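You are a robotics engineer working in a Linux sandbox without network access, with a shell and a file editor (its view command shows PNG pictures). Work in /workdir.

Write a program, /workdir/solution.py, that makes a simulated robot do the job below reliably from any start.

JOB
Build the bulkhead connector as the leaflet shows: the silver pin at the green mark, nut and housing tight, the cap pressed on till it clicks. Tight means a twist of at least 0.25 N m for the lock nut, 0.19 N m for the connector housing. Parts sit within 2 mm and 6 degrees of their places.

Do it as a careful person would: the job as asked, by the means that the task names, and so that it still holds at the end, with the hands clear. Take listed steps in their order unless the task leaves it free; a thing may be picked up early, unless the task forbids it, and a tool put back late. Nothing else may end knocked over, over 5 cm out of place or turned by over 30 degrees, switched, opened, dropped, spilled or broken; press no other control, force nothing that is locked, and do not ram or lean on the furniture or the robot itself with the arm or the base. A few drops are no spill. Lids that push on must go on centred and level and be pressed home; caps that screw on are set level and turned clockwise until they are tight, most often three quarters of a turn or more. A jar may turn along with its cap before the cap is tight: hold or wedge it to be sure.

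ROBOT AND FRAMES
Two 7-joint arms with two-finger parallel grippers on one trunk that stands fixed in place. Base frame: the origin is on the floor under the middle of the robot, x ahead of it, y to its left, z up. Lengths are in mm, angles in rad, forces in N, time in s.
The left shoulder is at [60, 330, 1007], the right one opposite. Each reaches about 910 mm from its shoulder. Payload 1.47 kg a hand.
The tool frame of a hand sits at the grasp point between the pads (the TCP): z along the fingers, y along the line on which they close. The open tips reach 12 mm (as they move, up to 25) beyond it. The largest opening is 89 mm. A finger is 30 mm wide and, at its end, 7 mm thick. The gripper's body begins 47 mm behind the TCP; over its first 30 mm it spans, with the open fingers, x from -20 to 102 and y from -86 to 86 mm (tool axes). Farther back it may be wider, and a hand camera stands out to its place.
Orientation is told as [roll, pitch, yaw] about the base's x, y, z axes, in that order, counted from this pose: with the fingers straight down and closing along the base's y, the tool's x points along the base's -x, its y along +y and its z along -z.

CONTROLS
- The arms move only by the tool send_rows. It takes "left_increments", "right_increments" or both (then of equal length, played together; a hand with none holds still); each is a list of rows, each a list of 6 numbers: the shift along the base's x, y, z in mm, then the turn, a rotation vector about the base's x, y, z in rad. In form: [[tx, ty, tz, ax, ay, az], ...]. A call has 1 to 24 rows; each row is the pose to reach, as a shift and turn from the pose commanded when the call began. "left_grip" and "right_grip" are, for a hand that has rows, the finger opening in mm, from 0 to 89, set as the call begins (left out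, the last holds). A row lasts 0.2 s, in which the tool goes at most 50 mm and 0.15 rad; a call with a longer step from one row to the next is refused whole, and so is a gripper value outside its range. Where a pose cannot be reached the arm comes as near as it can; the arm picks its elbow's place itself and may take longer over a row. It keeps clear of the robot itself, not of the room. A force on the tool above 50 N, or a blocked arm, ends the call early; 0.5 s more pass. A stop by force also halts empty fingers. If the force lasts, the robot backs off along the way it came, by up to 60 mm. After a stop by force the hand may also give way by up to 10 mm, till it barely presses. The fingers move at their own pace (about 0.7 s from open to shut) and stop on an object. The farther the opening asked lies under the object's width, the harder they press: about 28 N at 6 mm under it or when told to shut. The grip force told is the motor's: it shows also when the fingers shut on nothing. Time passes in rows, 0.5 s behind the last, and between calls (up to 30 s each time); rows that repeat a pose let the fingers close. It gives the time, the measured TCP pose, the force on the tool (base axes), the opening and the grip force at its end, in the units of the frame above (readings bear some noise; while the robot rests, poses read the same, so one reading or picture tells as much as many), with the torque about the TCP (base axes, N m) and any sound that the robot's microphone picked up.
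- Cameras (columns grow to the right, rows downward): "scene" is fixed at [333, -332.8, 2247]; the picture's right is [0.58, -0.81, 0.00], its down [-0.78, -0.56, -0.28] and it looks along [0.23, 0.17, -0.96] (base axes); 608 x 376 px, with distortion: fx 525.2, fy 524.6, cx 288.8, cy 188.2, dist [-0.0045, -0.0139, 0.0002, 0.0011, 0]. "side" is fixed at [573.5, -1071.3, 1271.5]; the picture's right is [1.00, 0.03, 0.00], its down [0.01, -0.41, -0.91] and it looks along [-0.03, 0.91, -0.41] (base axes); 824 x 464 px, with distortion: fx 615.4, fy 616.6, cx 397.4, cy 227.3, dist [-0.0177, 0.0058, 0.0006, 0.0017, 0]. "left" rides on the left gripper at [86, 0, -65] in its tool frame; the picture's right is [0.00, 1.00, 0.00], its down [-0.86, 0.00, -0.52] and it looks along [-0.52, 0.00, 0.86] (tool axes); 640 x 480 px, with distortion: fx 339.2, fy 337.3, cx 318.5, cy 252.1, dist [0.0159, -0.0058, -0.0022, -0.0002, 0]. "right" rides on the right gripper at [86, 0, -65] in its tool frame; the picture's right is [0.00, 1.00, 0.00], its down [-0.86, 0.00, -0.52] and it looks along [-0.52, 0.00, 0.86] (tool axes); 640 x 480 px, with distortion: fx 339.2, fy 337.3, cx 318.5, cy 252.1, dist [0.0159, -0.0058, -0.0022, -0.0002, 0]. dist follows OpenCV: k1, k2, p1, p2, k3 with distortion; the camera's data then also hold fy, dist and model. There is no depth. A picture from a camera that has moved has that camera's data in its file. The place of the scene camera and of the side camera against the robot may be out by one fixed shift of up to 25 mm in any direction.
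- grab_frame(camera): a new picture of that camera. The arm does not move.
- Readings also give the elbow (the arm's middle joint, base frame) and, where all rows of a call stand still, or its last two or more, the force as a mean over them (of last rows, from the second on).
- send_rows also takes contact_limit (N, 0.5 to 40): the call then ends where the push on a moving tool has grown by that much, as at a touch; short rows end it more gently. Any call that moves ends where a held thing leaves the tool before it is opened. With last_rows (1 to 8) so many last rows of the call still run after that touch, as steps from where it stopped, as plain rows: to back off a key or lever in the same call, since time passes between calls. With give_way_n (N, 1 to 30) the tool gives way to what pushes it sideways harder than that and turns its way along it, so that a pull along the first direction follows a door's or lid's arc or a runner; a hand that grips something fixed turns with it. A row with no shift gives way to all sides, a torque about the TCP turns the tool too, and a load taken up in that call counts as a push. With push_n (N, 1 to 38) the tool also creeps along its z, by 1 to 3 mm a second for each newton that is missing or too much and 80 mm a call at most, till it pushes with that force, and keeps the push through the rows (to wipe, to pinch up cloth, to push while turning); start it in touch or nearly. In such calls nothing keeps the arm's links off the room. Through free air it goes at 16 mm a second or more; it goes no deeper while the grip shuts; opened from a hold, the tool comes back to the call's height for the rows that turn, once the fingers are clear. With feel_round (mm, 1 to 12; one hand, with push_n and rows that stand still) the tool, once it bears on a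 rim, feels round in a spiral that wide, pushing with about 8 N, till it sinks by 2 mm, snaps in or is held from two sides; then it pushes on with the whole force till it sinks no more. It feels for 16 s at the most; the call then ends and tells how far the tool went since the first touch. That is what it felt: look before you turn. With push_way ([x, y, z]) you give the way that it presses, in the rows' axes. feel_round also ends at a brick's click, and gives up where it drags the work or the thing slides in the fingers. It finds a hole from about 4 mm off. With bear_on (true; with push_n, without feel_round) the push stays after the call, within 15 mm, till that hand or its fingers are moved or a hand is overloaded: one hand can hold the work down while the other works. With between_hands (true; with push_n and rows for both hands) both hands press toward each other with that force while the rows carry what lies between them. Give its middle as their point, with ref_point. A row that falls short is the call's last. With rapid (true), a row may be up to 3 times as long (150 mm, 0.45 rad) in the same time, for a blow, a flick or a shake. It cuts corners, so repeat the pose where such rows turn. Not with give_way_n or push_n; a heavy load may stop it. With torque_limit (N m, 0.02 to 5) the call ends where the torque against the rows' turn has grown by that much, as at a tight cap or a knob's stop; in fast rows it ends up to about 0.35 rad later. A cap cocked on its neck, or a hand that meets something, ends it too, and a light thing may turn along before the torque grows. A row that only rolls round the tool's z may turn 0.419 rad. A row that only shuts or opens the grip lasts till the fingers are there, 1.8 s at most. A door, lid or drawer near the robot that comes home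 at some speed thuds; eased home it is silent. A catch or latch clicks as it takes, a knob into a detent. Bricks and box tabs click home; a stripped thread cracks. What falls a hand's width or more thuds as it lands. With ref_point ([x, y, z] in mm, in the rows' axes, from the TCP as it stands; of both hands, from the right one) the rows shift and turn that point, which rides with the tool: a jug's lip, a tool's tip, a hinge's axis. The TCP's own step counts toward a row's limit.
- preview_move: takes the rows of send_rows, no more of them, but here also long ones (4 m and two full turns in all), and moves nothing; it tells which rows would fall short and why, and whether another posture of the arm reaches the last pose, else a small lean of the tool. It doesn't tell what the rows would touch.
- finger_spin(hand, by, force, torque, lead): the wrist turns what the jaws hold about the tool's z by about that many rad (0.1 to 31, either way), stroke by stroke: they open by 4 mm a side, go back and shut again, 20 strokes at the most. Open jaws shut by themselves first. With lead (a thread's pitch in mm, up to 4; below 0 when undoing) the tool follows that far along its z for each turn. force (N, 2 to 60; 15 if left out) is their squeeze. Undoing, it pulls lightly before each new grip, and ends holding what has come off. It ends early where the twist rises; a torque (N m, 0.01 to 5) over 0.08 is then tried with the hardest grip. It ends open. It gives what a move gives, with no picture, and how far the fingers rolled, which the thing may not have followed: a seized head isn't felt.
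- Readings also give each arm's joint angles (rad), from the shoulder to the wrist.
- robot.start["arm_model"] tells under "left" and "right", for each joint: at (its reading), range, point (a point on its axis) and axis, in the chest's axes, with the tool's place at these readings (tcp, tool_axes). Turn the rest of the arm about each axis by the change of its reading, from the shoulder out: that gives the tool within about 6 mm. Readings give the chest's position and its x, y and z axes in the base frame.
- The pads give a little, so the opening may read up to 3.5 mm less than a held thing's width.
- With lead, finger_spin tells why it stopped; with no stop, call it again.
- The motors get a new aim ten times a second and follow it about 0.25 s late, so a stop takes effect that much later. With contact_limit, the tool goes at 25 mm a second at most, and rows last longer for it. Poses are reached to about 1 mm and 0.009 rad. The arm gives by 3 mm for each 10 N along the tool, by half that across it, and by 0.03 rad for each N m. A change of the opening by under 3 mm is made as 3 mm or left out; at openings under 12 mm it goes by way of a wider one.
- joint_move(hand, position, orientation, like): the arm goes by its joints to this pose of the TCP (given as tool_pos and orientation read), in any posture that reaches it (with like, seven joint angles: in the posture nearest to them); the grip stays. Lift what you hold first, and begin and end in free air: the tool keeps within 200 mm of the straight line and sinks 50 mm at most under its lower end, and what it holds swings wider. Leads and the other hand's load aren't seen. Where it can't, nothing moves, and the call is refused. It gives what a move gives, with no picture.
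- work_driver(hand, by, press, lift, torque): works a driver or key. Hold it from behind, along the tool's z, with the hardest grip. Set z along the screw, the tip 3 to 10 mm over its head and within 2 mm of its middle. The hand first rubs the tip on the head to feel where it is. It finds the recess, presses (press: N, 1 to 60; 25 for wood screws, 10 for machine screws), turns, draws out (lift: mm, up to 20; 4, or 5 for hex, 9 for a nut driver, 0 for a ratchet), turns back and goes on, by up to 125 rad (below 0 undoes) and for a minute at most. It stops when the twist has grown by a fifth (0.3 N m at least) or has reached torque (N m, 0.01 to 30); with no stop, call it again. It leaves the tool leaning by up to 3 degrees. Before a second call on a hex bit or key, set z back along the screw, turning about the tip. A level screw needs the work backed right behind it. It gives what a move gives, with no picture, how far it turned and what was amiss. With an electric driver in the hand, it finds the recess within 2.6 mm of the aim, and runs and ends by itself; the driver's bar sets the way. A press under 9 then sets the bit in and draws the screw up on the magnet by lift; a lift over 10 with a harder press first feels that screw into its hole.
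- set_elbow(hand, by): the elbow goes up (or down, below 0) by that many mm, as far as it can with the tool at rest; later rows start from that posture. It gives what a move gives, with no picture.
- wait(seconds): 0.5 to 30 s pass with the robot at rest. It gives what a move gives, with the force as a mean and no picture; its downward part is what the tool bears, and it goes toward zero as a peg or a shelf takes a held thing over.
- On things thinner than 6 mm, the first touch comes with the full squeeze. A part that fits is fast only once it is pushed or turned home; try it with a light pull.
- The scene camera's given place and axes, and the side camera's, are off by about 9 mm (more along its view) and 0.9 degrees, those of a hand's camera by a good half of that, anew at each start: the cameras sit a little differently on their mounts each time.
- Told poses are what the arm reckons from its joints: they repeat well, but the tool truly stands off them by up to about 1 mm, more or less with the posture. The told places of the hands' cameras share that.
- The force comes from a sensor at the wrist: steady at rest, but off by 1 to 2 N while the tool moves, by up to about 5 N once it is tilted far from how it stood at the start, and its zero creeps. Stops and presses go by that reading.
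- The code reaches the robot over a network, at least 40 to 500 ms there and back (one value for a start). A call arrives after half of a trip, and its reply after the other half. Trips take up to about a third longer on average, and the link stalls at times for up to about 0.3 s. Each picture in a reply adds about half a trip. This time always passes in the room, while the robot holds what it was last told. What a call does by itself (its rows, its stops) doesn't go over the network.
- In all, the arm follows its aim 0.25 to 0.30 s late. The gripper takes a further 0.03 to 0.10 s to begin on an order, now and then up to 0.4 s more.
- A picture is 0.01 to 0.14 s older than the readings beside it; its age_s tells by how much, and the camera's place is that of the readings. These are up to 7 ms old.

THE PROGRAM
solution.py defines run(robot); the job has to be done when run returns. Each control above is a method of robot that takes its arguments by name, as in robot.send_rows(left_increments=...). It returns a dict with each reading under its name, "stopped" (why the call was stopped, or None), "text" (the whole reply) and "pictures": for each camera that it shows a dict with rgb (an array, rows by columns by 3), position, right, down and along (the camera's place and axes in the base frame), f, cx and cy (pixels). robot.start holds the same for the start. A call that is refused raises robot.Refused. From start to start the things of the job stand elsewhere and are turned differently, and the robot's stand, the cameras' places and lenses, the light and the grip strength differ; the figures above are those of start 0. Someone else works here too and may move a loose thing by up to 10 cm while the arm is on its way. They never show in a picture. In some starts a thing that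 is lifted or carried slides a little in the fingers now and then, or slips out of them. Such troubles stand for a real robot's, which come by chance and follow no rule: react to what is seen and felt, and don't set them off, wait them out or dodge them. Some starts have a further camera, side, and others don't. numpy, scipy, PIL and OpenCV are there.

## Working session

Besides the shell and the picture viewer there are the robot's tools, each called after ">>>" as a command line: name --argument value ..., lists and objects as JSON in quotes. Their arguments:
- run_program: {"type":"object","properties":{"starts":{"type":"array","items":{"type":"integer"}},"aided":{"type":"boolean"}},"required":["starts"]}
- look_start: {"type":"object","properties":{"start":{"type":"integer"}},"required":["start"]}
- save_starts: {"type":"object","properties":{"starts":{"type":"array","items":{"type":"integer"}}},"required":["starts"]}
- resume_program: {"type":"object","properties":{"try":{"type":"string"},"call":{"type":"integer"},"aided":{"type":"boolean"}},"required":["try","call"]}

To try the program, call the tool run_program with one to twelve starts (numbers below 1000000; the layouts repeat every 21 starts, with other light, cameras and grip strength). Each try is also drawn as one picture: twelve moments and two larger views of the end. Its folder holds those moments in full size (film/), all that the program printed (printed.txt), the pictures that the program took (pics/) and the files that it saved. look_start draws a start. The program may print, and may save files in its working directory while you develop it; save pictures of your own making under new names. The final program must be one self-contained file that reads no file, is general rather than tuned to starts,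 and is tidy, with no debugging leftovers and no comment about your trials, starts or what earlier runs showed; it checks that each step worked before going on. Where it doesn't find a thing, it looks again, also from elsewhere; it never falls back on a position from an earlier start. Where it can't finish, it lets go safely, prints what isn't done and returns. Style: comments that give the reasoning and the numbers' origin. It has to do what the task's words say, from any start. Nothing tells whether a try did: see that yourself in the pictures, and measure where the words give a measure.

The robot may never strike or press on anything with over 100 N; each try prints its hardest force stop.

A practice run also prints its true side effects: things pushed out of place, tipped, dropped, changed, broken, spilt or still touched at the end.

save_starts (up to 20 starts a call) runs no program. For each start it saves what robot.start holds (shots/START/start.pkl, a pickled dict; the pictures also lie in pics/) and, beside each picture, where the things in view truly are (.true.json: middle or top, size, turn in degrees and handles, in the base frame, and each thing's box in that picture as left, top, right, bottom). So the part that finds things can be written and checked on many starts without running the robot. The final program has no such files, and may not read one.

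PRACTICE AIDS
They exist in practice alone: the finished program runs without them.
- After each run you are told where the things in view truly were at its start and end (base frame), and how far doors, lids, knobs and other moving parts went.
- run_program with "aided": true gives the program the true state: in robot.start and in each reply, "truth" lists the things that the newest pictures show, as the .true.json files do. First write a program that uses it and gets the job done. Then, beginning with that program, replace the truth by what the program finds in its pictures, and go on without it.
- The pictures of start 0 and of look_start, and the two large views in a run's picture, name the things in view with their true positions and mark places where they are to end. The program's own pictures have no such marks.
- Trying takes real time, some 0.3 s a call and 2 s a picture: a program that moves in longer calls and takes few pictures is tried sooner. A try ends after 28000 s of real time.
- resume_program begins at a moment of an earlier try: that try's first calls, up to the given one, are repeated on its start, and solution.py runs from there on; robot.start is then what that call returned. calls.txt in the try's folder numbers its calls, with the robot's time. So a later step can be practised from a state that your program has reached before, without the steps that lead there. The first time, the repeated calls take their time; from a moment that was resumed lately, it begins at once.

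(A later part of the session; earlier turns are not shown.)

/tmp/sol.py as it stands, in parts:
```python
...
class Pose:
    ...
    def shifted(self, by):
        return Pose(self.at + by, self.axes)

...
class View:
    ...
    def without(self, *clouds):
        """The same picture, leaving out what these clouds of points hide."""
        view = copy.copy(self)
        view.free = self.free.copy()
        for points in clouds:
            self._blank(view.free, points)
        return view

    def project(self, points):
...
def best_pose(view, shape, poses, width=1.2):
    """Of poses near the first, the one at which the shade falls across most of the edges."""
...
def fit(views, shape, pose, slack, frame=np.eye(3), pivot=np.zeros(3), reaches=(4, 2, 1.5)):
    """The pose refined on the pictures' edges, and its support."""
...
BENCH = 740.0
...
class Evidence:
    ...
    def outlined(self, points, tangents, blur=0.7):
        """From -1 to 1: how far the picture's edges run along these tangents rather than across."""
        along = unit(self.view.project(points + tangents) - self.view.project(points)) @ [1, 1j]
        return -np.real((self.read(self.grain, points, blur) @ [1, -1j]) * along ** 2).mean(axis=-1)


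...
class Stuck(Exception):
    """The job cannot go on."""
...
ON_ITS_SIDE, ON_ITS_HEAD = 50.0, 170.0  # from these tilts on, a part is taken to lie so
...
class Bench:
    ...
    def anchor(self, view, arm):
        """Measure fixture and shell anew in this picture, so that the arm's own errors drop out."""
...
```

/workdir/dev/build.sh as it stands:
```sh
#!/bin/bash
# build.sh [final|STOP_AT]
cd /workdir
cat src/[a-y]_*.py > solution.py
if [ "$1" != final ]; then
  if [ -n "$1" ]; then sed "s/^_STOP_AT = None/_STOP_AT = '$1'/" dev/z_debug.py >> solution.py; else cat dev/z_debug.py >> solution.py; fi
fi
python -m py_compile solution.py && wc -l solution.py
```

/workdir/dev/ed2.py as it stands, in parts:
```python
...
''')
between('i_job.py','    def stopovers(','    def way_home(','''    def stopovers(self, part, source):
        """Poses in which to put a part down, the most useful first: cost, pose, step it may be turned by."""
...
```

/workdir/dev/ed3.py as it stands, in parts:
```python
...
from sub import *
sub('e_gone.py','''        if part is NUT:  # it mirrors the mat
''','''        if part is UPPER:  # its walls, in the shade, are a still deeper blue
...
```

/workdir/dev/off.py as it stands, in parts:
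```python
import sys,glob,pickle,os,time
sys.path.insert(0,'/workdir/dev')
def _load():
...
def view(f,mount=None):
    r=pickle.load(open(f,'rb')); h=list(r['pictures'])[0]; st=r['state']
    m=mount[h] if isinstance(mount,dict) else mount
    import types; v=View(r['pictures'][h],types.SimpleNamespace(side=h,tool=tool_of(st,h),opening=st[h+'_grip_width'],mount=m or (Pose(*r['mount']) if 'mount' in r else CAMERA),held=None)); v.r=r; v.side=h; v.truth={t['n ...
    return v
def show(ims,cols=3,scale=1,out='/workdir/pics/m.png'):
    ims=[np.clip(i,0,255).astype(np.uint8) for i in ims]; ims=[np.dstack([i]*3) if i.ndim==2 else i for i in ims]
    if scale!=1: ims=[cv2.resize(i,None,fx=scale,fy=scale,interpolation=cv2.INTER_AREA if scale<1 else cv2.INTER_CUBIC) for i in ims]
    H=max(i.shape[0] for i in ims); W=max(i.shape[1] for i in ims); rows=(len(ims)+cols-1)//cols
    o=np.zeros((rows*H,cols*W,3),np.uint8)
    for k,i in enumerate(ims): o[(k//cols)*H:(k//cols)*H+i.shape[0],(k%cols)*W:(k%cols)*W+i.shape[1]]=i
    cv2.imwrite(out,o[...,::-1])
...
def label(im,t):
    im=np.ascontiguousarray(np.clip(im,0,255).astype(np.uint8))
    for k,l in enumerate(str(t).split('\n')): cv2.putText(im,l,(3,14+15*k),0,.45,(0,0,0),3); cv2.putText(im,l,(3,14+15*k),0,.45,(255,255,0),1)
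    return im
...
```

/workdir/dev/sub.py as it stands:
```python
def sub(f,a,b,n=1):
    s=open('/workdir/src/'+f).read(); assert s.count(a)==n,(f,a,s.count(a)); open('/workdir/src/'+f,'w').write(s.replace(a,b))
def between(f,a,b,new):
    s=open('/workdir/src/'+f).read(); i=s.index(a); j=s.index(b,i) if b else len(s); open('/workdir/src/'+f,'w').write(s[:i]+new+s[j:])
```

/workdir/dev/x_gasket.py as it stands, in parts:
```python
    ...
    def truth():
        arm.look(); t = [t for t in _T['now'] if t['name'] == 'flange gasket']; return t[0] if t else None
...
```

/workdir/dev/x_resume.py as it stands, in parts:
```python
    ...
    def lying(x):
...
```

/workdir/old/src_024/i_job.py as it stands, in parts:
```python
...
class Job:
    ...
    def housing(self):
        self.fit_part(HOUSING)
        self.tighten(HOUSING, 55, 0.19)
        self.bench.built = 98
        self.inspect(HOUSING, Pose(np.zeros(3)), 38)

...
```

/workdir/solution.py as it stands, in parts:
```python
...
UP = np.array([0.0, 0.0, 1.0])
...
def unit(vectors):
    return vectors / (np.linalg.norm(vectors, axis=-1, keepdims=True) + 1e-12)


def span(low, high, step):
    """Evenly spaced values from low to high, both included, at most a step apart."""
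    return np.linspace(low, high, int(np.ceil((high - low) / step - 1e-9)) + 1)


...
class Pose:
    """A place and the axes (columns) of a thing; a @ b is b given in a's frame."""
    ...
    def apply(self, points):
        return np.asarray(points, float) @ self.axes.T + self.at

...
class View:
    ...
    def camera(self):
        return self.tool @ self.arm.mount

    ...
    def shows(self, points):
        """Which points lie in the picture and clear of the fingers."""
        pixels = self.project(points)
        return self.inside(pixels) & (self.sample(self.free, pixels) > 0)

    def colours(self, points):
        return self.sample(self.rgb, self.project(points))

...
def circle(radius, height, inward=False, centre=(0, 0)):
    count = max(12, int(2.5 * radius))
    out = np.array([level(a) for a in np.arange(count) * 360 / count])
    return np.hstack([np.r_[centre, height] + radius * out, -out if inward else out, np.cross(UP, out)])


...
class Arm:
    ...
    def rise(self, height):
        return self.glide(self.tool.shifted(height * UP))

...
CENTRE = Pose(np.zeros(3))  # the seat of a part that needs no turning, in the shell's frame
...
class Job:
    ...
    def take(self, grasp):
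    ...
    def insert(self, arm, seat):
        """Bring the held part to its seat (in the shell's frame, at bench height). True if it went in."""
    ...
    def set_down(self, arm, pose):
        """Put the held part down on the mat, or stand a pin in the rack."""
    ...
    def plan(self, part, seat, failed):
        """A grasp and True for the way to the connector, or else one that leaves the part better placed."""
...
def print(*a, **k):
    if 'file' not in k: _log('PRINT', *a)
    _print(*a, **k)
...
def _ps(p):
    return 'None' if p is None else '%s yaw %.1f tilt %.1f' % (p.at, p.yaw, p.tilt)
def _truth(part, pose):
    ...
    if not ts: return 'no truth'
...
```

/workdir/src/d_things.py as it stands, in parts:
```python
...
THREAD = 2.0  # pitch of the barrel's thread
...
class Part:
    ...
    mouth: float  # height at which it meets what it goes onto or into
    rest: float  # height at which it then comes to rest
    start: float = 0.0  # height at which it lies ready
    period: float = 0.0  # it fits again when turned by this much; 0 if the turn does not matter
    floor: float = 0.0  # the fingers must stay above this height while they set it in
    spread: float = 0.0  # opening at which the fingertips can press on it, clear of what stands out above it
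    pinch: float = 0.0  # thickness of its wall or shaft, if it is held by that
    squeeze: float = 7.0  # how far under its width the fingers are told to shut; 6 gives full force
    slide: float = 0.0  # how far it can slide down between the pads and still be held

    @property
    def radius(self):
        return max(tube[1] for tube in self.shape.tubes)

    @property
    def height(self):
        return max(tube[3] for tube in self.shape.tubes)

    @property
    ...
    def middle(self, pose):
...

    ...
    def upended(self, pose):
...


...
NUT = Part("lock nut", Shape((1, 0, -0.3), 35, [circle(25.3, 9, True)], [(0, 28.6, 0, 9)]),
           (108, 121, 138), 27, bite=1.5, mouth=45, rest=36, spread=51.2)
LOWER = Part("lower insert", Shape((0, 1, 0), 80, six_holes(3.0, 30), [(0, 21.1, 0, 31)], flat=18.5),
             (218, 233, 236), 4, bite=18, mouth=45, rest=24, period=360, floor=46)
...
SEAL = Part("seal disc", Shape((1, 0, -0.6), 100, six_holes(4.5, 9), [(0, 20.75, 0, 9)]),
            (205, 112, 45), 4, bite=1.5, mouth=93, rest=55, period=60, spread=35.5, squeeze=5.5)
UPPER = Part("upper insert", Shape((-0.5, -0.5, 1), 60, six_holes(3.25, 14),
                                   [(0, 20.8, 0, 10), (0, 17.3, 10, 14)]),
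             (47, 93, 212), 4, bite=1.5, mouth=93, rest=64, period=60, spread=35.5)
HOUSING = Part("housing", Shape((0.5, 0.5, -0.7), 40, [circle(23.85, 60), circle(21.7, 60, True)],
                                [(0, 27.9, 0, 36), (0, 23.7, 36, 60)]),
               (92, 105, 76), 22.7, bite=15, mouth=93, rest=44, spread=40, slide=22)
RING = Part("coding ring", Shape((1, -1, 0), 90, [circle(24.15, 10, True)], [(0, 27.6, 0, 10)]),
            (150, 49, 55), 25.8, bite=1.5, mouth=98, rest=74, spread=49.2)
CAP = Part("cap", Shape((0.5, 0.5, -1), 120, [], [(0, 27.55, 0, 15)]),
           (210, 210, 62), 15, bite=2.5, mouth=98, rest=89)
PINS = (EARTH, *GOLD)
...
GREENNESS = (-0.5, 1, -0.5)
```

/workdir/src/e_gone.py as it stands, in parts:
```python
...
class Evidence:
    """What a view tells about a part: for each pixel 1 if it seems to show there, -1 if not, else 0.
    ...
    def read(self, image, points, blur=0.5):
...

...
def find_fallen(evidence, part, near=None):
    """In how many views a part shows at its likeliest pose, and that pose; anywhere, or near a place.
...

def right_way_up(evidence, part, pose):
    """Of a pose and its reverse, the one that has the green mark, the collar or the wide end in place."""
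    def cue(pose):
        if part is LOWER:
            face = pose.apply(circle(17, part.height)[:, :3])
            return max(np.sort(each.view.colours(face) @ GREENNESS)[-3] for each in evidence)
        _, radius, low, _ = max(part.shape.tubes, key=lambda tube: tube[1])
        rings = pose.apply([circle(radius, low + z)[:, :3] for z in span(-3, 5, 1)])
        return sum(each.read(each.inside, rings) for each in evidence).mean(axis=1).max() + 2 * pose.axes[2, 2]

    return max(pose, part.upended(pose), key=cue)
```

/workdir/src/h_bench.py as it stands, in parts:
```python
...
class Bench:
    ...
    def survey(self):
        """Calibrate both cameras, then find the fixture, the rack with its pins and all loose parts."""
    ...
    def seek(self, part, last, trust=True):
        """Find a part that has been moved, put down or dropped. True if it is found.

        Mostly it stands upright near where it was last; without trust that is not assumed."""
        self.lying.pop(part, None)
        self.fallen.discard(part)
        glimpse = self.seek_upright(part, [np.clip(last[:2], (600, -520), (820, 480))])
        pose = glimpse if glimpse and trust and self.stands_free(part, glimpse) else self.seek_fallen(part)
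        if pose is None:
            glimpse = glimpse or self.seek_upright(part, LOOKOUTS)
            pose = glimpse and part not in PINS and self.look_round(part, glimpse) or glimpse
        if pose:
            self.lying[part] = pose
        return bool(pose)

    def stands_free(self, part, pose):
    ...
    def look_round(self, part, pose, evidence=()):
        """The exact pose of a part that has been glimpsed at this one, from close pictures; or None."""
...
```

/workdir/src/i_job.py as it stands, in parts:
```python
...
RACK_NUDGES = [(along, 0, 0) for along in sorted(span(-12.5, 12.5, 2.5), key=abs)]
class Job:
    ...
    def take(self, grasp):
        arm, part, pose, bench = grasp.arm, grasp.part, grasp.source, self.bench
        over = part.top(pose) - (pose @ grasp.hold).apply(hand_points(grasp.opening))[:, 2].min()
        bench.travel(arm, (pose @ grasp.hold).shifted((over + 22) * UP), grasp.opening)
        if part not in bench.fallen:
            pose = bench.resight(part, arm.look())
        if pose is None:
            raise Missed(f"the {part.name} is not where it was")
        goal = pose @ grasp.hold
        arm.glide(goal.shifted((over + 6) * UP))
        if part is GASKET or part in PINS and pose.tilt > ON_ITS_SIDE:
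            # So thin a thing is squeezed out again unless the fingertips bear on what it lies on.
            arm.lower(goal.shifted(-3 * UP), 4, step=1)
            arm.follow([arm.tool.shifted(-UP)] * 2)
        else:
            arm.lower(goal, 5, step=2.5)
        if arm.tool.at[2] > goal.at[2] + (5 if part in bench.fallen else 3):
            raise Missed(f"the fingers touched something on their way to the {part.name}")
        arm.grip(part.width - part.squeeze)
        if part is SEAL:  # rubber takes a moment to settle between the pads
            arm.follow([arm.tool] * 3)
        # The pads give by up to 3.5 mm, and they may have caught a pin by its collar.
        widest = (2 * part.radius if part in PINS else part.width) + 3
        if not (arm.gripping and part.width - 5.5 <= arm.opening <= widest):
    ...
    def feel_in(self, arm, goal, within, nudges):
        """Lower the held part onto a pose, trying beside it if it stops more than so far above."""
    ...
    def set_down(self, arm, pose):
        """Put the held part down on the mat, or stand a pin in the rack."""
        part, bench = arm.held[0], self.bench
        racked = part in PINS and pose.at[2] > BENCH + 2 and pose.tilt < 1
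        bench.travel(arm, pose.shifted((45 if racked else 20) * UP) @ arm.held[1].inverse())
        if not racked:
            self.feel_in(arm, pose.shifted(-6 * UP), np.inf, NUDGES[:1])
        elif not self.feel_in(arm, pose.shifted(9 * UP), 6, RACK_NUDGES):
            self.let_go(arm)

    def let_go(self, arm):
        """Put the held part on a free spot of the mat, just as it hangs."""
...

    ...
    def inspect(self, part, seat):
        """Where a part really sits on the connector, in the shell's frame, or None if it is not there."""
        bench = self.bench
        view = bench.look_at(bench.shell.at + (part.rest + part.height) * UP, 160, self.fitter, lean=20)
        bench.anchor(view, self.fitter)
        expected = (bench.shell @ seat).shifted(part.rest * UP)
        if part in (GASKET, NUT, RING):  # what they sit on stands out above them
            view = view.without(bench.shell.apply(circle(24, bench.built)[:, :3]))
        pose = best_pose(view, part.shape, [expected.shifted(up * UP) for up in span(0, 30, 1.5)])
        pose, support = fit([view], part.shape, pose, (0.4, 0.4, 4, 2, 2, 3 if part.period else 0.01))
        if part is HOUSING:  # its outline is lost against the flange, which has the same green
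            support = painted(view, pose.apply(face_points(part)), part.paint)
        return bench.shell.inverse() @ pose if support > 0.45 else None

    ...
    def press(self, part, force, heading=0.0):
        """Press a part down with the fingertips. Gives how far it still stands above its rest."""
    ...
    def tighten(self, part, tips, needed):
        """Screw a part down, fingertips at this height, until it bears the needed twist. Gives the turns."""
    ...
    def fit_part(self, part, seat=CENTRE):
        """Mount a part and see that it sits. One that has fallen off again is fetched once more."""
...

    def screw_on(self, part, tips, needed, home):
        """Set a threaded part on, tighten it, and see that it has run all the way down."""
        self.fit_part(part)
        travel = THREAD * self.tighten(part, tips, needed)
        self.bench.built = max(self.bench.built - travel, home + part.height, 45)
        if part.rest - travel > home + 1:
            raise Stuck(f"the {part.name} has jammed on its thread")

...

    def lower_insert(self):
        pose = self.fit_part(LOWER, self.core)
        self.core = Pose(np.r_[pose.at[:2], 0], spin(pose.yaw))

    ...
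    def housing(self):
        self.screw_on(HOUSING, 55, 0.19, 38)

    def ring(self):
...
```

```bash
cd /workdir && cat > dev/ed4.py <<'E'
import sys; sys.path.insert(0,'/workdir/dev')
from sub import *
sub('d_things.py','''    slide: float = 0.0  # how far it can slide down between the pads and still be held
''','''    slide: float = 0.0  # how far it can slide down between the pads and still be held
    relief: tuple = ()  # (radius, ratio): seen from below, its rim is over so much brighter than that circle
''')
sub('d_things.py','''(47, 93, 212), 4, bite=1.5, mouth=93, rest=64, period=60, spread=35.5)''','''(47, 93, 212), 4, bite=1.5, mouth=93, rest=64, period=60, spread=35.5, relief=(4, 0.92))''')
sub('d_things.py','''(210, 210, 62), 15, bite=2.5, mouth=98, rest=89)''','''(210, 210, 62), 15, bite=2.5, mouth=98, rest=89, relief=(21.5, 1.2))''')
between('e_gone.py','def right_way_up(',None,'''def right_way_up(evidence, part, pose):
    """Of a pose and its reverse, the one with the green mark, the relief, the collar or the wide end in place."""
    _, radius, low, high = max(part.shape.tubes, key=lambda tube: tube[1])

    def relief(view, pose):
        facing = unit(view.camera.at - pose.at) @ pose.axes[:, 2]
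        rings = [pose.apply(circle(r, high if facing > 0 else low)[:, :3]) for r in (radius - 1.8, part.relief[0])]
        rim, inner = (np.median(view.colours(ring).sum(axis=1)) + 1 for ring in rings)
        return view.shows(rings[0]).all() * facing ** 3 * np.log(part.relief[1] * inner / rim)

    def cue(pose):
        if part.relief:
            return sum(relief(each.view, pose) for each in evidence)
        if part is LOWER:
            face = pose.apply(circle(17, part.height)[:, :3])
            return max(np.sort(each.view.colours(face) @ GREENNESS)[-3] for each in evidence)
        rings = pose.apply([circle(radius, low + z)[:, :3] for z in span(-3, 5, 1)])
        return sum(each.read(each.inside, rings) for each in evidence).mean(axis=1).max() + 2 * pose.axes[2, 2]

    # Whichever way round a disc was fitted, it is its wide rim that was matched.
    return max(pose, part.upended(pose @ Pose(bool(part.relief) * (high - part.height) * UP)), key=cue)
''')
sub('h_bench.py','''        Mostly it stands upright near where it was last; without trust that is not assumed."""
''','''        Mostly it stands upright near where it was last. That is not assumed without trust, nor of
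        a disc whose two faces can only be told apart from close by."""
        trust = trust and not part.relief
''')
E
python dev/ed4.py; python - <<'E'
import sys; sys.path.insert(0,'dev')
from off import *
for run,lo,part,nm in (('054_start209',14,UPPER,'upper insert'),('055_start209',14,UPPER,'upper insert'),('055_start209',18,UPPER,'upper insert'),('055_start209',23,CAP,'dust cap'),('055_start209',27,CAP,'dust cap')):
    vs=[view(f) for f in sorted(glob.glob(f'runs/{run}/v*.pkl'))[lo:lo+4]]; t=vs[-1].truth[nm]
    ev=[Evidence(v,part,np.array([[0,0,0.]])) for v in vs]
    s,p=find_fallen(ev,part,near=np.array(t['centre'])); q=right_way_up(ev,part,p); r=right_way_up(ev,part,part.upended(p))
    print(nm,t['tilt'],t['yaw'],'%.1f'%s,part.middle(q)-t['centre'],'%.0f'%q.tilt,q.axes[:,2],r.axes[:,2],p.axes[:,2])
E
dev/build.sh; cat >> solution.py <<'E'
def run(robot):
    job = Job(robot); b = job.bench; b.survey()
    for part in (SEAL, NUT, RING):
        b.lying[part] = part.upended(b.lying[part]); b.fallen.add(part); _T['step'] = part.name[:4]
        for stage in range(4):
            grasp, home = job.plan(part, CENTRE, [])
            if not grasp: print('no grasp'); break
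            try: job.take(grasp); job.set_down(grasp.arm, grasp.target)
            except Missed as e: print(e); break
            grasp.arm.rise(70)
            p = b.look_round(part, grasp.target); print(part.name, _ps(grasp.target), _ps(p), p and _truth(part, p))
            if p is None: p = grasp.target
            if p.axes[:, 2] @ grasp.target.axes[:, 2] < -.5: p = part.upended(p); b.fallen.add(part)
            b.lying[part] = p
            if p.tilt < 20: break
E
```

```text
upper insert 180 88.0 5.6 [-0.46  1.46 -0.09] 179 [ 0.    0.02 -1.  ] [ 0.    0.02 -1.  ] [-0.   -0.02  1.  ]
upper insert 90 134.0 5.3 [ 0.42  0.65 -0.18] 90 [-0.72 -0.7   0.  ] [ 0.72  0.7  -0.  ] [-0.72 -0.7   0.  ]
upper insert 0 140.0 5.9 [-0.    0.8   0.38] 2 [ 0.02 -0.02  1.  ] [ 0.02 -0.02  1.  ] [ 0.02 -0.02  1.  ]
dust cap 90 -29.0 5.4 [ 0.08 -0.41 -0.89] 90 [ 0.47  0.88 -0.  ] [ 0.47  0.88 -0.  ] [ 0.47  0.88 -0.  ]
dust cap 180 -109.0 6.0 [ 0.05 -0.42 -0.07] 180 [ 0. -0. -1.] [ 0. -0. -1.] [ 0. -0. -1.]
1919 solution.py
```

>>> run_program --starts '[202]' --aided true

```text
start 202: the program ran to its end; ended at 492 s after 173 calls; force stops 0; side effects: none; picture: runs/056_start202/film.png
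truly, at the start (base frame, mm): flange gasket middle [665.0, 120.0, 756.0], turned -90.0 degrees; lower insert middle [574.0, -208.0, 755.0], turned -1.0 degrees; earth pin middle [685.0, -235.0, 787.0], turned -90.0 degrees; contact pin middle [685.0, -271.0, 785.0], turned -90.0 degrees; contact pin middle [645.0, -199.0, 785.0], turned -90.0 degrees; contact pin middle [645.0, -235.0, 785.0], turned -90.0 degrees; contact pin middle [645.0, -271.0, 785.0], turned -90.0 degrees; contact pin middle [685.0, -199.0, 785.0], turned -90.0 degrees; seal disc middle [559.0, 171.0, 744.0], turned -79.0 degrees; upper insert middle [749.0, 37.0, 747.0], turned -140.0 degrees; coding ring middle [568.0, -322.0, 745.0], turned 90.0 degrees; lock nut middle [559.0, 50.0, 745.0], turned 175.0 degrees; connector housing middle [792.0, -122.0, 770.0], turned -119.0 degrees; dust cap middle [702.0, -409.0, 747.0], turned -138.0 degrees; connector shell middle [665.0, -50.0, 763.0], turned -90.0 degrees
truly, at the end (base frame, mm): flange gasket middle [665.0, 120.0, 756.0], turned -90.0 degrees; lower insert middle [574.0, -208.0, 755.0], turned -1.0 degrees; earth pin middle [685.0, -235.0, 787.0], turned -90.0 degrees; contact pin middle [685.0, -271.0, 785.0], turned -90.0 degrees; contact pin middle [645.0, -199.0, 785.0], turned -90.0 degrees; contact pin middle [645.0, -235.0, 785.0], turned -90.0 degrees; contact pin middle [645.0, -271.0, 785.0], turned -90.0 degrees; contact pin middle [685.0, -199.0, 785.0], turned -90.0 degrees; seal disc middle [585.0, 151.0, 744.0], turned 72.0 degrees; upper insert middle [749.0, 37.0, 747.0], turned -140.0 degrees; coding ring middle [579.0, -377.0, 745.0], turned -166.0 degrees; lock nut middle [580.0, 223.0, 744.0], turned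 102.0 degrees; connector housing middle [792.0, -122.0, 770.0], turned -119.0 degrees; dust cap middle [702.0, -409.0, 747.0], turned -138.0 degrees; connector shell middle [665.0, -50.0, 763.0], turned -90.0 degrees
seal disc [575.5 150.  761. ] yaw -129.0 tilt 94.1 [569.2 144.6 759.7] yaw 140.6 tilt 91.2 err [ 0.1  0.1 -1.4] dyaw -0.4 truetilt 90
seal disc [581.6 152.  751.8] yaw 64.8 tilt 35.0 [584.5 150.1 740. ] yaw 71.9 tilt 0.0 err [-0.5 -0.9  0.5] dyaw -0.1 truetilt 180
lock nut [615.5 225.  769. ] yaw 99.0 tilt 93.0 [606.6 222.6 769.1] yaw 9.4 tilt 89.8 err [-0.1  0.   0.2] dyaw 0.0 truetilt 90
lock nut [580.4 222.4 756.9] yaw 164.7 tilt 36.5 [580.7 222.6 740. ] yaw -52.5 tilt 0.0 err [ 0.7 -0.4  0.5] dyaw 0.0 truetilt 180
coding ring [ 615.  -375.   767.9] yaw 105.0 tilt 93.4 [ 616.6 -365.8  767.5] yaw -164.1 tilt 90.5 err [-0.2  0.3 -0.6] dyaw 0.0 truetilt 90
coding ring [ 580.7 -377.8  756.2] yaw -70.8 tilt 35.9 [ 579.5 -377.1  740. ] yaw -103.9 tilt 0.0 err [ 0.5 -0.1 -0. ] dyaw 0.0 truetilt 180
```

```bash
cd /workdir && python - <<'E'
import sys; sys.path.insert(0,'dev')
from off import *
ims=[]
fs=sorted(glob.glob('runs/056_start202/v*.pkl'))
for key,nm in (('seal','seal disc'),('lock','lock nut'),('codi','coding ring')):
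    g=[f for f in fs if key in f]
    old=sorted(glob.glob('runs/052_start163/v*_%s_take.pkl'%dict(seal='seal',lock='nut',codi='ring')[key]))[:1]
    for f in old+[g[0],g[2],g[4],g[-1]]:
        v=view(f)
        c=v.project(np.array(v.truth[nm]['centre'])); M=np.array([[2,0,150-2*c[0]],[0,2,150-2*c[1]]])
        ims.append(label(cv2.warpAffine(v.rgb,M,(300,300),flags=cv2.INTER_CUBIC),os.path.basename(f)[:4]+' tilt %s'%v.truth[nm]['tilt']))
show(ims,5)
E
grep -E "find_fallen" runs/056_start202/log.txt
```

```text
  find_fallen 4.67 4 [572.1 148.1 759.6] tilt 89
  find_fallen 4.83 4 [584.5 150.7 744.1] tilt 179
  find_fallen 4.46 4 [605.9 227.  769.2] tilt 90
  find_fallen 5.87 4 [580.2 222.6 744. ] tilt 0
  find_fallen 4.01 4 [ 617.8 -370.7  767.4] tilt 91
  find_fallen 4.30 4 [ 578.8 -376.9  745.2] tilt 1
```

View /workdir/pics/m.png

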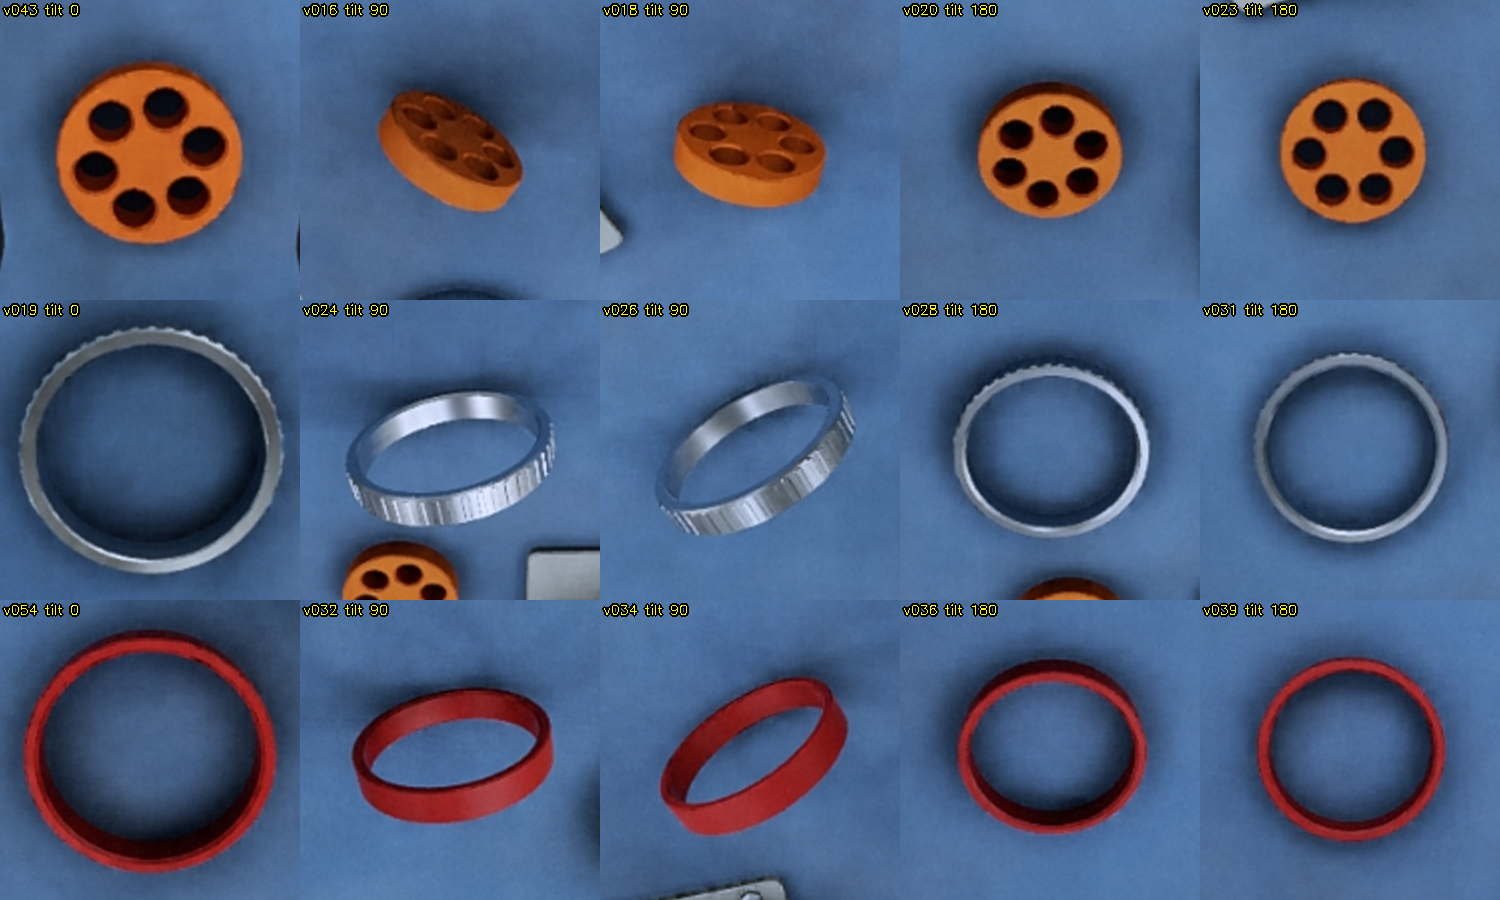

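```bash
cd /workdir && dev/build.sh; cat > dev/ex39.py <<'E'
import sys; sys.path.insert(0,'dev')
from off import *
for run,lo,part,nm in (('054_start209',14,UPPER,'upper insert'),('055_start209',14,UPPER,'upper insert'),('055_start209',18,UPPER,'upper insert'),('055_start209',23,CAP,'dust cap'),('055_start209',27,CAP,'dust cap')):
    vs=[view(f) for f in sorted(glob.glob(f'runs/{run}/v*.pkl'))[lo:lo+4]]; t=vs[-1].truth[nm]
    ev=[Evidence(v,part,np.array([[0,0,0.]])) for v in vs]
    s,p=find_fallen(ev,part,near=np.array(t['centre'])); q=right_way_up(ev,part,p)
    _, radius, low, high = max(part.shape.tubes, key=lambda tube: tube[1])
    def relief(view, pose):
        facing = unit(view.camera.at - pose.at) @ pose.axes[:, 2]
        rings = [pose.apply(circle(r, high if facing > 0 else low)[:, :3]) for r in (radius - 1.8, part.relief[0])]
        rim, inner = (np.median(view.colours(ring).sum(axis=1)) + 1 for ring in rings)
        return round(facing,2),round(float(rim/inner),2)
    for pose in (q,part.upended(q @ Pose((high - part.height) * UP))):
        print(nm,t['tilt'],[relief(v,pose) for v in vs], np.array([e.read(e.inside,pose.apply(circle(16.5,13.3)[:,:3])).mean() for e in ev]), np.array([e.outlined(pose.apply(circle(17.3,14)[:,:3]),circle(17.3,14)[:,6:]@pose.axes.T) for e in ev]))
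E
python dev/ex39.py | sed 's/np.float64//g'
```

```text
1919 solution.py
upper insert 180 [((-0.77), 0.98), ((-0.9), 1.01), ((-0.99), 0.99), ((-0.99), 1.0)] [1. 1. 1. 1.] [0.25 0.15 0.15 0.2 ]
upper insert 180 [((0.79), 0.98), ((0.91), 1.01), ((0.99), 0.99), ((0.99), 1.0)] [1. 1. 1. 1.] [0.24 0.25 0.16 0.19]
upper insert 90 [((-0.41), 0.97), ((-0.14), 1.02), ((0.54), 0.68), ((-0.06), 1.12)] [1.   0.99 1.   1.  ] [0.38 0.29 0.56 0.41]
upper insert 90 [((0.46), 0.97), ((0.2), 1.02), ((-0.5), 0.68), ((0.11), 1.12)] [ 0.45 -0.24  0.9  -0.95] [ 0.11  0.13  0.1  -0.01]
upper insert 0 [((0.87), 0.63), ((0.89), 0.77), ((0.88), 0.73), ((0.98), 0.7)] [1. 1. 1. 1.] [0.6  0.63 0.55 0.62]
upper insert 0 [((-0.86), 0.63), ((-0.88), 0.77), ((-0.87), 0.73), ((-0.97), 0.7)] [1. 1. 1. 1.] [0.25 0.13 0.09 0.13]
dust cap 90 [((0.46), 1.02), ((0.21), 1.02), ((-0.48), 1.12), ((0.1), 1.02)] [1. 1. 1. 1.] [ 0.02  0.2  -0.06  0.57]
dust cap 90 [((-0.4), 1.02), ((-0.13), 1.02), ((0.54), 1.12), ((-0.02), 1.02)] [1.  1.  0.9 1. ] [-0.07 -0.01  0.03  0.01]
dust cap 180 [((-0.86), 1.99), ((-0.88), 1.88), ((-0.87), 1.89), ((-0.98), 1.79)] [1. 1. 1. 1.] [0.15 0.13 0.11 0.12]
dust cap 180 [((0.87), 1.99), ((0.9), 1.88), ((0.89), 1.89), ((0.98), 1.79)] [1. 1. 1. 1.] [0.26 0.21 0.23 0.21]
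```

>>> resume_program --try "056_start202" --call 173 --aided true

```text
start 202: the program ran to its end; ended at 1162 s after 253 calls; force stops 0; side effects: none; picture: runs/057_start202/film.png
truly, at the start (base frame, mm): flange gasket middle [665.0, 120.0, 756.0], turned -90.0 degrees; lower insert middle [574.0, -208.0, 755.0], turned -1.0 degrees; earth pin middle [685.0, -235.0, 787.0], turned -90.0 degrees; contact pin middle [685.0, -271.0, 785.0], turned -90.0 degrees; contact pin middle [645.0, -199.0, 785.0], turned -90.0 degrees; contact pin middle [645.0, -235.0, 785.0], turned -90.0 degrees; contact pin middle [645.0, -271.0, 785.0], turned -90.0 degrees; contact pin middle [685.0, -199.0, 785.0], turned -90.0 degrees; seal disc middle [559.0, 171.0, 744.0], turned -79.0 degrees; upper insert middle [749.0, 37.0, 747.0], turned -140.0 degrees; coding ring middle [568.0, -322.0, 745.0], turned 90.0 degrees; lock nut middle [559.0, 50.0, 745.0], turned 175.0 degrees; connector housing middle [792.0, -122.0, 770.0], turned -119.0 degrees; dust cap middle [702.0, -409.0, 747.0], turned -138.0 degrees; connector shell middle [665.0, -50.0, 763.0], turned -90.0 degrees
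truly, at the end (base frame, mm): flange gasket middle [665.0, -50.0, 766.0], turned 178.0 degrees; lower insert middle [574.0, -208.0, 755.0], turned -1.0 degrees; earth pin middle [685.0, -235.0, 787.0], turned -90.0 degrees; contact pin middle [685.0, -271.0, 785.0], turned -90.0 degrees; contact pin middle [645.0, -199.0, 785.0], turned -90.0 degrees; contact pin middle [645.0, -235.0, 785.0], turned -90.0 degrees; contact pin middle [645.0, -271.0, 785.0], turned -90.0 degrees; contact pin middle [685.0, -199.0, 785.0], turned -90.0 degrees; seal disc middle [585.0, 151.0, 744.0], turned 72.0 degrees; upper insert middle [749.0, 37.0, 747.0], turned -140.0 degrees; coding ring middle [579.0, -377.0, 745.0], turned -166.0 degrees; lock nut middle [665.0, -49.0, 772.0], turned 37.0 degrees; connector housing middle [792.0, -122.0, 770.0], turned -119.0 degrees; dust cap middle [702.0, -409.0, 747.0], turned -138.0 degrees
the lock nut slipped out of the fingers; looking again
the lock nut slipped out of the fingers; looking again
Stopped: the lock nut does not get tight. Not done: lock nut, lower insert, pins, seal disc, upper insert, housing, coding ring, cap.
```

```bash
cd /workdir && grep -E "SEEK|find_fallen|^ take |set_down|PRINT|resight|STEP|inspect|press |feel_in|lower " runs/057_start202/log.txt | cut -c1-210 | sed -n '2,60p'; grep -h "inspect lock" runs/05[0-2]*/log.txt | awk '{print $8,$9,$10}' | tr '\n' ';' | cut -c1-1500
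```

```text
STEP gasket call 35 cpu 15
 take gasket left h-25 lean 19 -> h-32 lean 19 gap 4 [665.7 120.1 754. ] yaw 0.0 tilt 0.0 to [665.4 -49.4 785.2] cost 0.8 spare 153 83
  resight [665.1 119.6 754. ] yaw 0.0 tilt 0.0 [0.79] err [ 0.1 -0.4  0. ] dyaw 0.0 truetilt 0
    l lower t593 n13 [678.9 142.4 782.9] e [ 0.2 -0.6  3.5] h-25 F [ 0.5 -0.6  0.4] Mz 0.02 w 13.2 0.0 ['stopped in row 13 (left hand): F']
    l lower t608 n8 [682.7 -30.3 813.8] e [ 0.3 -0.1  0. ] h-36 F [ 0.8 -0.7 -0.1] Mz 0.02 w 4.0 25.8 
    r lower t628 n20 [664.4 -50.1 798.5] e [-0.3 -0.2 10.6] h115 F [-0.7 -0.5 -0.3] Mz -0.01 w 54.0 0.3 ['stopped in row 18 (right hand): F']
    r press t630 n8 [664.9 -49.7 794.4] e [ 0.5  0.4 -4.1] h115 F [-5.6 -3.4  9.6] Mz 0.01 w 56.8 5.7 
  press gasket (10, 90) above 4.5
    r lower t642 n20 [664.8 -50.8 793.1] e [ 0.1 -0.9  5.2] h25 F [ 0.1 -0.9  1.2] Mz -0.01 w 54.4 0.8 ['stopped in row 20 (right hand): F']
    r press t644 n8 [664.9 -49.6 790.8] e [ 0.1  1.2 -2.3] h25 F [-3.1 -3.1  9.6] Mz 0.05 w 55.6 3.4 
  press gasket (10, 0) above 0.9
    r lower t654 n20 [665.6 -50.1 797.4] e [ 0.9 -0.2  9.5] h70 F [ 3.1 -0.1  1.4] Mz -0.01 w 55.2 2.0 ['stopped in row 19 (right hand): F']
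    r press t656 n8 [665.1 -50.6 790.1] e [-0.5 -0.5 -7.3] h70 F [-0.4 -2.6  7. ] Mz 0.05 w 55.2 1.8 
  press gasket (10, 45) above 0.2
STEP nut call 67 cpu 15
 take lock nut left h-55 lean 19 -> h-32 lean 19 gap 7 [581.4 222.6 740. ] yaw -0.0 tilt 0.0 to [664.7 -49.9 776. ] cost 0.4 spare 245 87
  resight [580.4 222.  740. ] yaw -0.0 tilt 0.0 [0.76] err [ 0.4 -1.   0.5] dyaw 0.0 truetilt 180
    l lower t672 n5 [580.1 222.1 766.7] e [-0.1 -0.2  0.2] h-55 F [ 0.7 -0.8 -0.2] Mz 0.0 w 70.8 0.1 
PRINT the lock nut slipped out of the fingers; looking again
  SEEK lock nut trust True True fallen False [577.6 220.8 740. ] yaw 0.0 tilt 0.0 axis h10 err [ 0.6 -0.2  0.5] dyaw 0.0 truetilt 180 cpu 0
 take lock nut left h35 lean 19 -> h-32 lean 19 gap 7 [577.6 220.8 740. ] yaw 0.0 tilt 0.0 to [664.7 -49.9 776. ] cost 0.4 spare 245 87
  resight [577.2 221.  740. ] yaw 0.0 tilt 0.0 [0.73] err [ 0.2 -0.   0.5] dyaw 0.0 truetilt 180
    l lower t689 n5 [576.9 220.8 767.3] e [-0.   0.   0.8] h35 F [ 0.6 -0.6 -0.2] Mz 0.05 w 70.4 0.1 
PRINT the lock nut slipped out of the fingers; looking again
  find_fallen 1.58 4 [575.9 225.1 745.3] tilt 178
  find_fallen 6.81 8 [575.5 223.5 745. ] tilt 177
  SEEK lock nut trust False True fallen True [575.8 223.5 740.5] yaw -45.2 tilt 3.4 axis h178 err [-0.5 -0.5  1. ] dyaw 0.0 truetilt 180 cpu 8
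 take lock nut left h-62 lean 14 -> h28 lean 12 gap 7 [575.8 223.5 740.5] yaw -45.2 tilt 3.4 to [580. 225. 740.] cost 1.3 spare 245 233
    l lower t755 n6 [573.7 225.  766.7] e [ 0.4 -0.3  0.8] h-62 F [ 0.5 -0.2  0.3] Mz 0.0 w 70.8 0.1 
  set_down [580. 225. 740.] yaw 44.9 tilt 0.0
    l lower t771 n18 [579.  223.9 765.1] e [ 0.4 -0.2  4.9] h28 F [ 0.8 -0.8  0. ] Mz 0.04 w 57.2 19.2 ['stopped in row 18 (left hand): F']
  SEEK lock nut trust True True fallen False [580.9 225.5 740. ] yaw -0.0 tilt 0.0 axis h-8 err [0.9 0.5 0.5] dyaw 0.0 truetilt 180 cpu 0
 take lock nut left h15 lean 12 -> h-32 lean 12 gap 7 [580.9 225.5 740. ] yaw -0.0 tilt 0.0 to [664.7 -49.9 776. ] cost 0.5 spare 239 62
  resight [580.5 224.7 740. ] yaw 0.0 tilt 0.0 [0.46] err [ 0.5 -0.3  0.5] dyaw 0.0 truetilt 180
    l lower t784 n4 [578.5 224.4 765.4] e [ 0.   0.3 -0.1] h15 F [ 0.7 -0.7 -0.1] Mz 0.05 w 70.4 0.0 
    l lower t797 n15 [662.9 -49.  800.5] e [ 0.1 -0.  -0.4] h-32 F [ 0.3 -0.6 -0.5] Mz 0.03 w 57.2 16.5 
  inspect lock nut want 36 None [0.43] err [0.3 0.6 8.5] dyaw 0.0 truetilt 180
    r lower t816 n13 [665.8 -49.6 805.6] e [ 0.5 -0.2  0.2] h25 F [-0.1 -0.5  0. ] Mz 0.0 w 50.8 0.1 
    r press t818 n8 [667.1 -48.9 800. ] e [ 1.3  0.7 -5.6] h25 F [-2.9 -2.   9.6] Mz 0.0 w 51.6 2.0 
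  press lock nut (10, 0) above -7.4
  inspect lock nut want 36 None [0.42] err [-0.5  0.7  8.5] dyaw 0.0 truetilt 180
    r lower t832 n13 [665.6 -49.4 805.5] e [ 0.1 -0.1  0.1] h115 F [-0.7 -0.2  0. ] Mz 0.01 w 51.6 0.0 
    r press t834 n8 [666.3 -49.2 800.4] e [ 0.7  0.2 -5.1] h115 F [-4.4 -3.5 11.9] Mz 0.04 w 48.8 6.3 
  press lock nut (10, 90) above -7.0
  inspect lock nut want 36 [ 0.4  0.2 34.8] yaw -0.0 tilt 2.2 [0.47] err [1.4 0.6 7.3] dyaw 0.0 truetilt 180
    r lower t854 n5 [664.6 -49.8 792.5] e [-0.3 -0.1 -0.8] h145 F [-0.3  0.2  0. ] Mz 0.01 w 71.6 0.0 
PRINT Stopped: the lock nut does not get tight. Not done: lock nut, lower insert, pins, seal disc, upper insert, housing, coding ring, cap.
0.2 35.4] yaw;0.1 35.9] yaw;0.1 35.9] yaw;0.1 35.9] yaw;0.1 35.5] yaw;-0. 36.6] yaw;-0. 35.5] yaw;0. 36. ];0. 35.6] yaw;0. 35.7] yaw;-0. 35.9] yaw;-0.1 36.2] yaw;0.1 36.1] yaw;0.1 35.9] yaw;0.1 35.4] yaw;0. 36.2] yaw;0. 35.4] yaw;-0.1 35.7] yaw;0. 35.8] yaw;0.1 35.6] yaw;0.1 35.7] yaw;0. 35.9] yaw;0.1 35.6] yaw;0. 35.9] yaw;0.1 36. ];0.1 35.8] yaw;35.4] yaw 0.0;0.1 35.5] yaw;0.1 35.7] yaw;0.1 36. ];0. 35.6] yaw;-0.2 35.2] yaw;0.1 35.4] yaw;0.2 36.2] yaw;-0. 36.1] yaw;-0. 36.1] yaw;
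```

```bash
cd /workdir && cat > dev/ex40.py <<'E'
import sys; sys.path.insert(0,'/workdir/dev')
from off import *
import re
def insp(f,low):
    v=view(f); d=v.r; b=types.SimpleNamespace(**{k:Pose(*q) for k,q in d['bench'].items()},built=d['built'])
    Bench.anchor(b,v,types.SimpleNamespace(held=None)); part=NUT
    expected=b.shell.shifted(part.rest*UP); v=v.without(b.shell.apply(circle(24,b.built)[:,:3]))
    pose=best_pose(v,part.shape,[expected.shifted(up*UP) for up in span(low,30,1.5)])
    pose,s=fit([v],part.shape,pose,(0.4,0.4,4,2,2,0.01)); return pose.at[2]-BENCH,s,v.truth['lock nut']['centre'][2]-4.5-BENCH
import types
out=[]
for log in sorted(glob.glob('runs/04[5-9]*/log.txt')+glob.glob('runs/05*/log.txt')):
    last=None
    for l in open(log):
        if l.startswith('  look'): last=l.split()[1]
        if l.startswith('  inspect lock'):
            f=os.path.dirname(log)+'/'+last+'.pkl'
            try: r=insp(f,0)+insp(f,-9)[:2]
            except Exception as e: continue
            out.append(r)
            if abs(r[0]-r[3])>.5 or r[1]<.55 or r[2]<34: print(f,np.array(r))
print(len(out),np.percentile(np.array(out),[0,5,50,95,100],axis=0))
E
python dev/ex40.py; sed -i 's/rim, inner = (np.median(view.colours(ring).sum(axis=1)) + 1 for ring in rings)/rim, inner = (np.percentile(view.colours(ring).sum(axis=1),25) + 1 for ring in rings)/' dev/ex39.py; python dev/ex39.py | sed 's/np.float64//g' | cut -c1-90 | awk 'NR%2'
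```

```text
runs/057_start202/v034_nut_look_at.pkl [34.97  0.43 27.5  30.57  0.47]
runs/057_start202/v035_nut_look_at.pkl [34.69  0.42 27.5  28.85  0.52]
runs/057_start202/v036_nut_look_at.pkl [34.76  0.47 27.5  29.57  0.62]
59 [[34.69  0.42 27.5  28.85  0.47]
 [35.12  0.71 34.7  34.62  0.72]
 [35.74  0.8  35.5  35.72  0.81]
 [36.21  0.87 35.5  36.19  0.86]
 [36.61  0.87 35.5  36.6   0.88]]
upper insert 180 [((-0.77), 0.97), ((-0.9), 1.0), ((-0.99), 0.98), ((-0.99), 0.99)] [1. 1.
upper insert 90 [((-0.41), 0.82), ((-0.14), 0.86), ((0.54), 0.56), ((-0.06), 0.94)] [1.   
upper insert 0 [((0.87), 0.58), ((0.89), 0.62), ((0.88), 0.67), ((0.98), 0.64)] [1. 1. 1. 
dust cap 90 [((0.46), 1.0), ((0.21), 0.99), ((-0.48), 1.23), ((0.1), 0.93)] [1. 1. 1. 1.] 
dust cap 180 [((-0.86), 2.63), ((-0.88), 2.14), ((-0.87), 2.04), ((-0.98), 2.0)] [1. 1. 1.
```

```bash
cd /workdir && cat > dev/ed5.py <<'E'
import sys; sys.path.insert(0,'/workdir/dev')
from sub import *
sub('d_things.py','relief=(21.5, 1.2))','relief=(21.5, 1.1))')
sub('h_bench.py','''        self.lying.pop(part, None)
        self.fallen.discard(part)
''','''        known = self.lying.pop(part, None)
        self.fallen.discard(part)
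''')
sub('h_bench.py','''        if pose:
            self.lying[part] = pose
        return bool(pose)
''','''        if pose is None:
            return False
        # A disc that is being turned over shows little of which face is which, but it has not swapped them.
        if (known and known.tilt > ON_ITS_SIDE and part.height < part.radius
                and known.axes[:, 2] @ pose.axes[:, 2] < -0.7):
            pose = part.upended(pose)
            self.fallen.add(part)
        self.lying[part] = pose
        return True
''')
sub('i_job.py','''        elif not self.feel_in(arm, pose.shifted(9 * UP), 6, RACK_NUDGES):
            self.let_go(arm)
''','''        elif not self.feel_in(arm, pose.shifted(9 * UP), 6, RACK_NUDGES):
            self.let_go(arm)
        bench.lying[part] = pose
''')
sub('i_job.py','''        pose = best_pose(view, part.shape, [expected.shifted(up * UP) for up in span(0, 30, 1.5)])
''','''        heights = span(-9 if part is NUT else 0, 30, 1.5)
        pose = best_pose(view, part.shape, [expected.shifted(up * UP) for up in heights])
''')
between('i_job.py','    def screw_on(','    def lower_insert(','''    def screw_down(self, part, tips, needed, home):
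        """Tighten a threaded part, and see that it has run all the way down."""
        travel = THREAD * self.tighten(part, tips, needed)
        self.bench.built = max(self.bench.built - travel, home + part.height, 45)
        if part.rest - travel > home + 1:
            raise Stuck(f"the {part.name} has jammed on its thread")

    def nut(self):
        for _ in range(3):
            pose = self.fit_part(NUT)
            if pose.at[2] > NUT.rest - 3.5 or self.press(NUT, 5) > -4:
                # The fingertips must keep above the gasket, or its drag would pass for tightness.
                return self.screw_down(NUT, 31 + max(self.proud, 0), 0.25, 28)
            # Its faces look alike, but upside down it falls past the thread.
            self.bench.lying[NUT] = NUT.upended(self.bench.shell.shifted(28 * UP))
            self.bench.fallen.add(NUT)
        raise Stuck("the lock nut does not catch its thread")

''')
sub('i_job.py','''        self.screw_on(HOUSING, 55, 0.19, 38)
''','''        self.fit_part(HOUSING)
        self.screw_down(HOUSING, 55, 0.19, 38)
''')
E
python dev/ed5.py; dev/build.sh
```

```text
1934 solution.py
```

>>> resume_program --try "056_start202" --call 173 --aided true

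```text
start 202: the program ran to its end; ended at 889 s after 160 calls; force stops 0; side effects: none; picture: runs/058_start202/film.png
truly, at the start (base frame, mm): flange gasket middle [665.0, 120.0, 756.0], turned -90.0 degrees; lower insert middle [574.0, -208.0, 755.0], turned -1.0 degrees; earth pin middle [685.0, -235.0, 787.0], turned -90.0 degrees; contact pin middle [685.0, -271.0, 785.0], turned -90.0 degrees; contact pin middle [645.0, -199.0, 785.0], turned -90.0 degrees; contact pin middle [645.0, -235.0, 785.0], turned -90.0 degrees; contact pin middle [645.0, -271.0, 785.0], turned -90.0 degrees; contact pin middle [685.0, -199.0, 785.0], turned -90.0 degrees; seal disc middle [559.0, 171.0, 744.0], turned -79.0 degrees; upper insert middle [749.0, 37.0, 747.0], turned -140.0 degrees; coding ring middle [568.0, -322.0, 745.0], turned 90.0 degrees; lock nut middle [559.0, 50.0, 745.0], turned 175.0 degrees; connector housing middle [792.0, -122.0, 770.0], turned -119.0 degrees; dust cap middle [702.0, -409.0, 747.0], turned -138.0 degrees; connector shell middle [665.0, -50.0, 763.0], turned -90.0 degrees
truly, at the end (base frame, mm): flange gasket middle [665.0, -49.0, 766.0], turned -97.0 degrees; lower insert middle [574.0, -208.0, 755.0], turned -1.0 degrees; earth pin middle [685.0, -235.0, 787.0], turned -90.0 degrees; contact pin middle [685.0, -271.0, 785.0], turned -90.0 degrees; contact pin middle [645.0, -199.0, 785.0], turned -90.0 degrees; contact pin middle [645.0, -235.0, 785.0], turned -90.0 degrees; contact pin middle [645.0, -271.0, 785.0], turned -90.0 degrees; contact pin middle [685.0, -199.0, 785.0], turned -90.0 degrees; seal disc middle [585.0, 151.0, 744.0], turned 72.0 degrees; upper insert middle [749.0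, 37.0, 747.0], turned -140.0 degrees; coding ring middle [579.0, -377.0, 745.0], turned -166.0 degrees; lock nut middle [617.0, 231.0, 769.0], turned 8.0 degrees; connector housing middle [792.0, -122.0, 770.0], turned -119.0 degrees; dust cap middle [702.0, -409.0, 747.0], turned -138.0 degrees
Stopped: the lock nut is lost. Not done: lock nut, lower insert, pins, seal disc, upper insert, housing, coding ring, cap.
```

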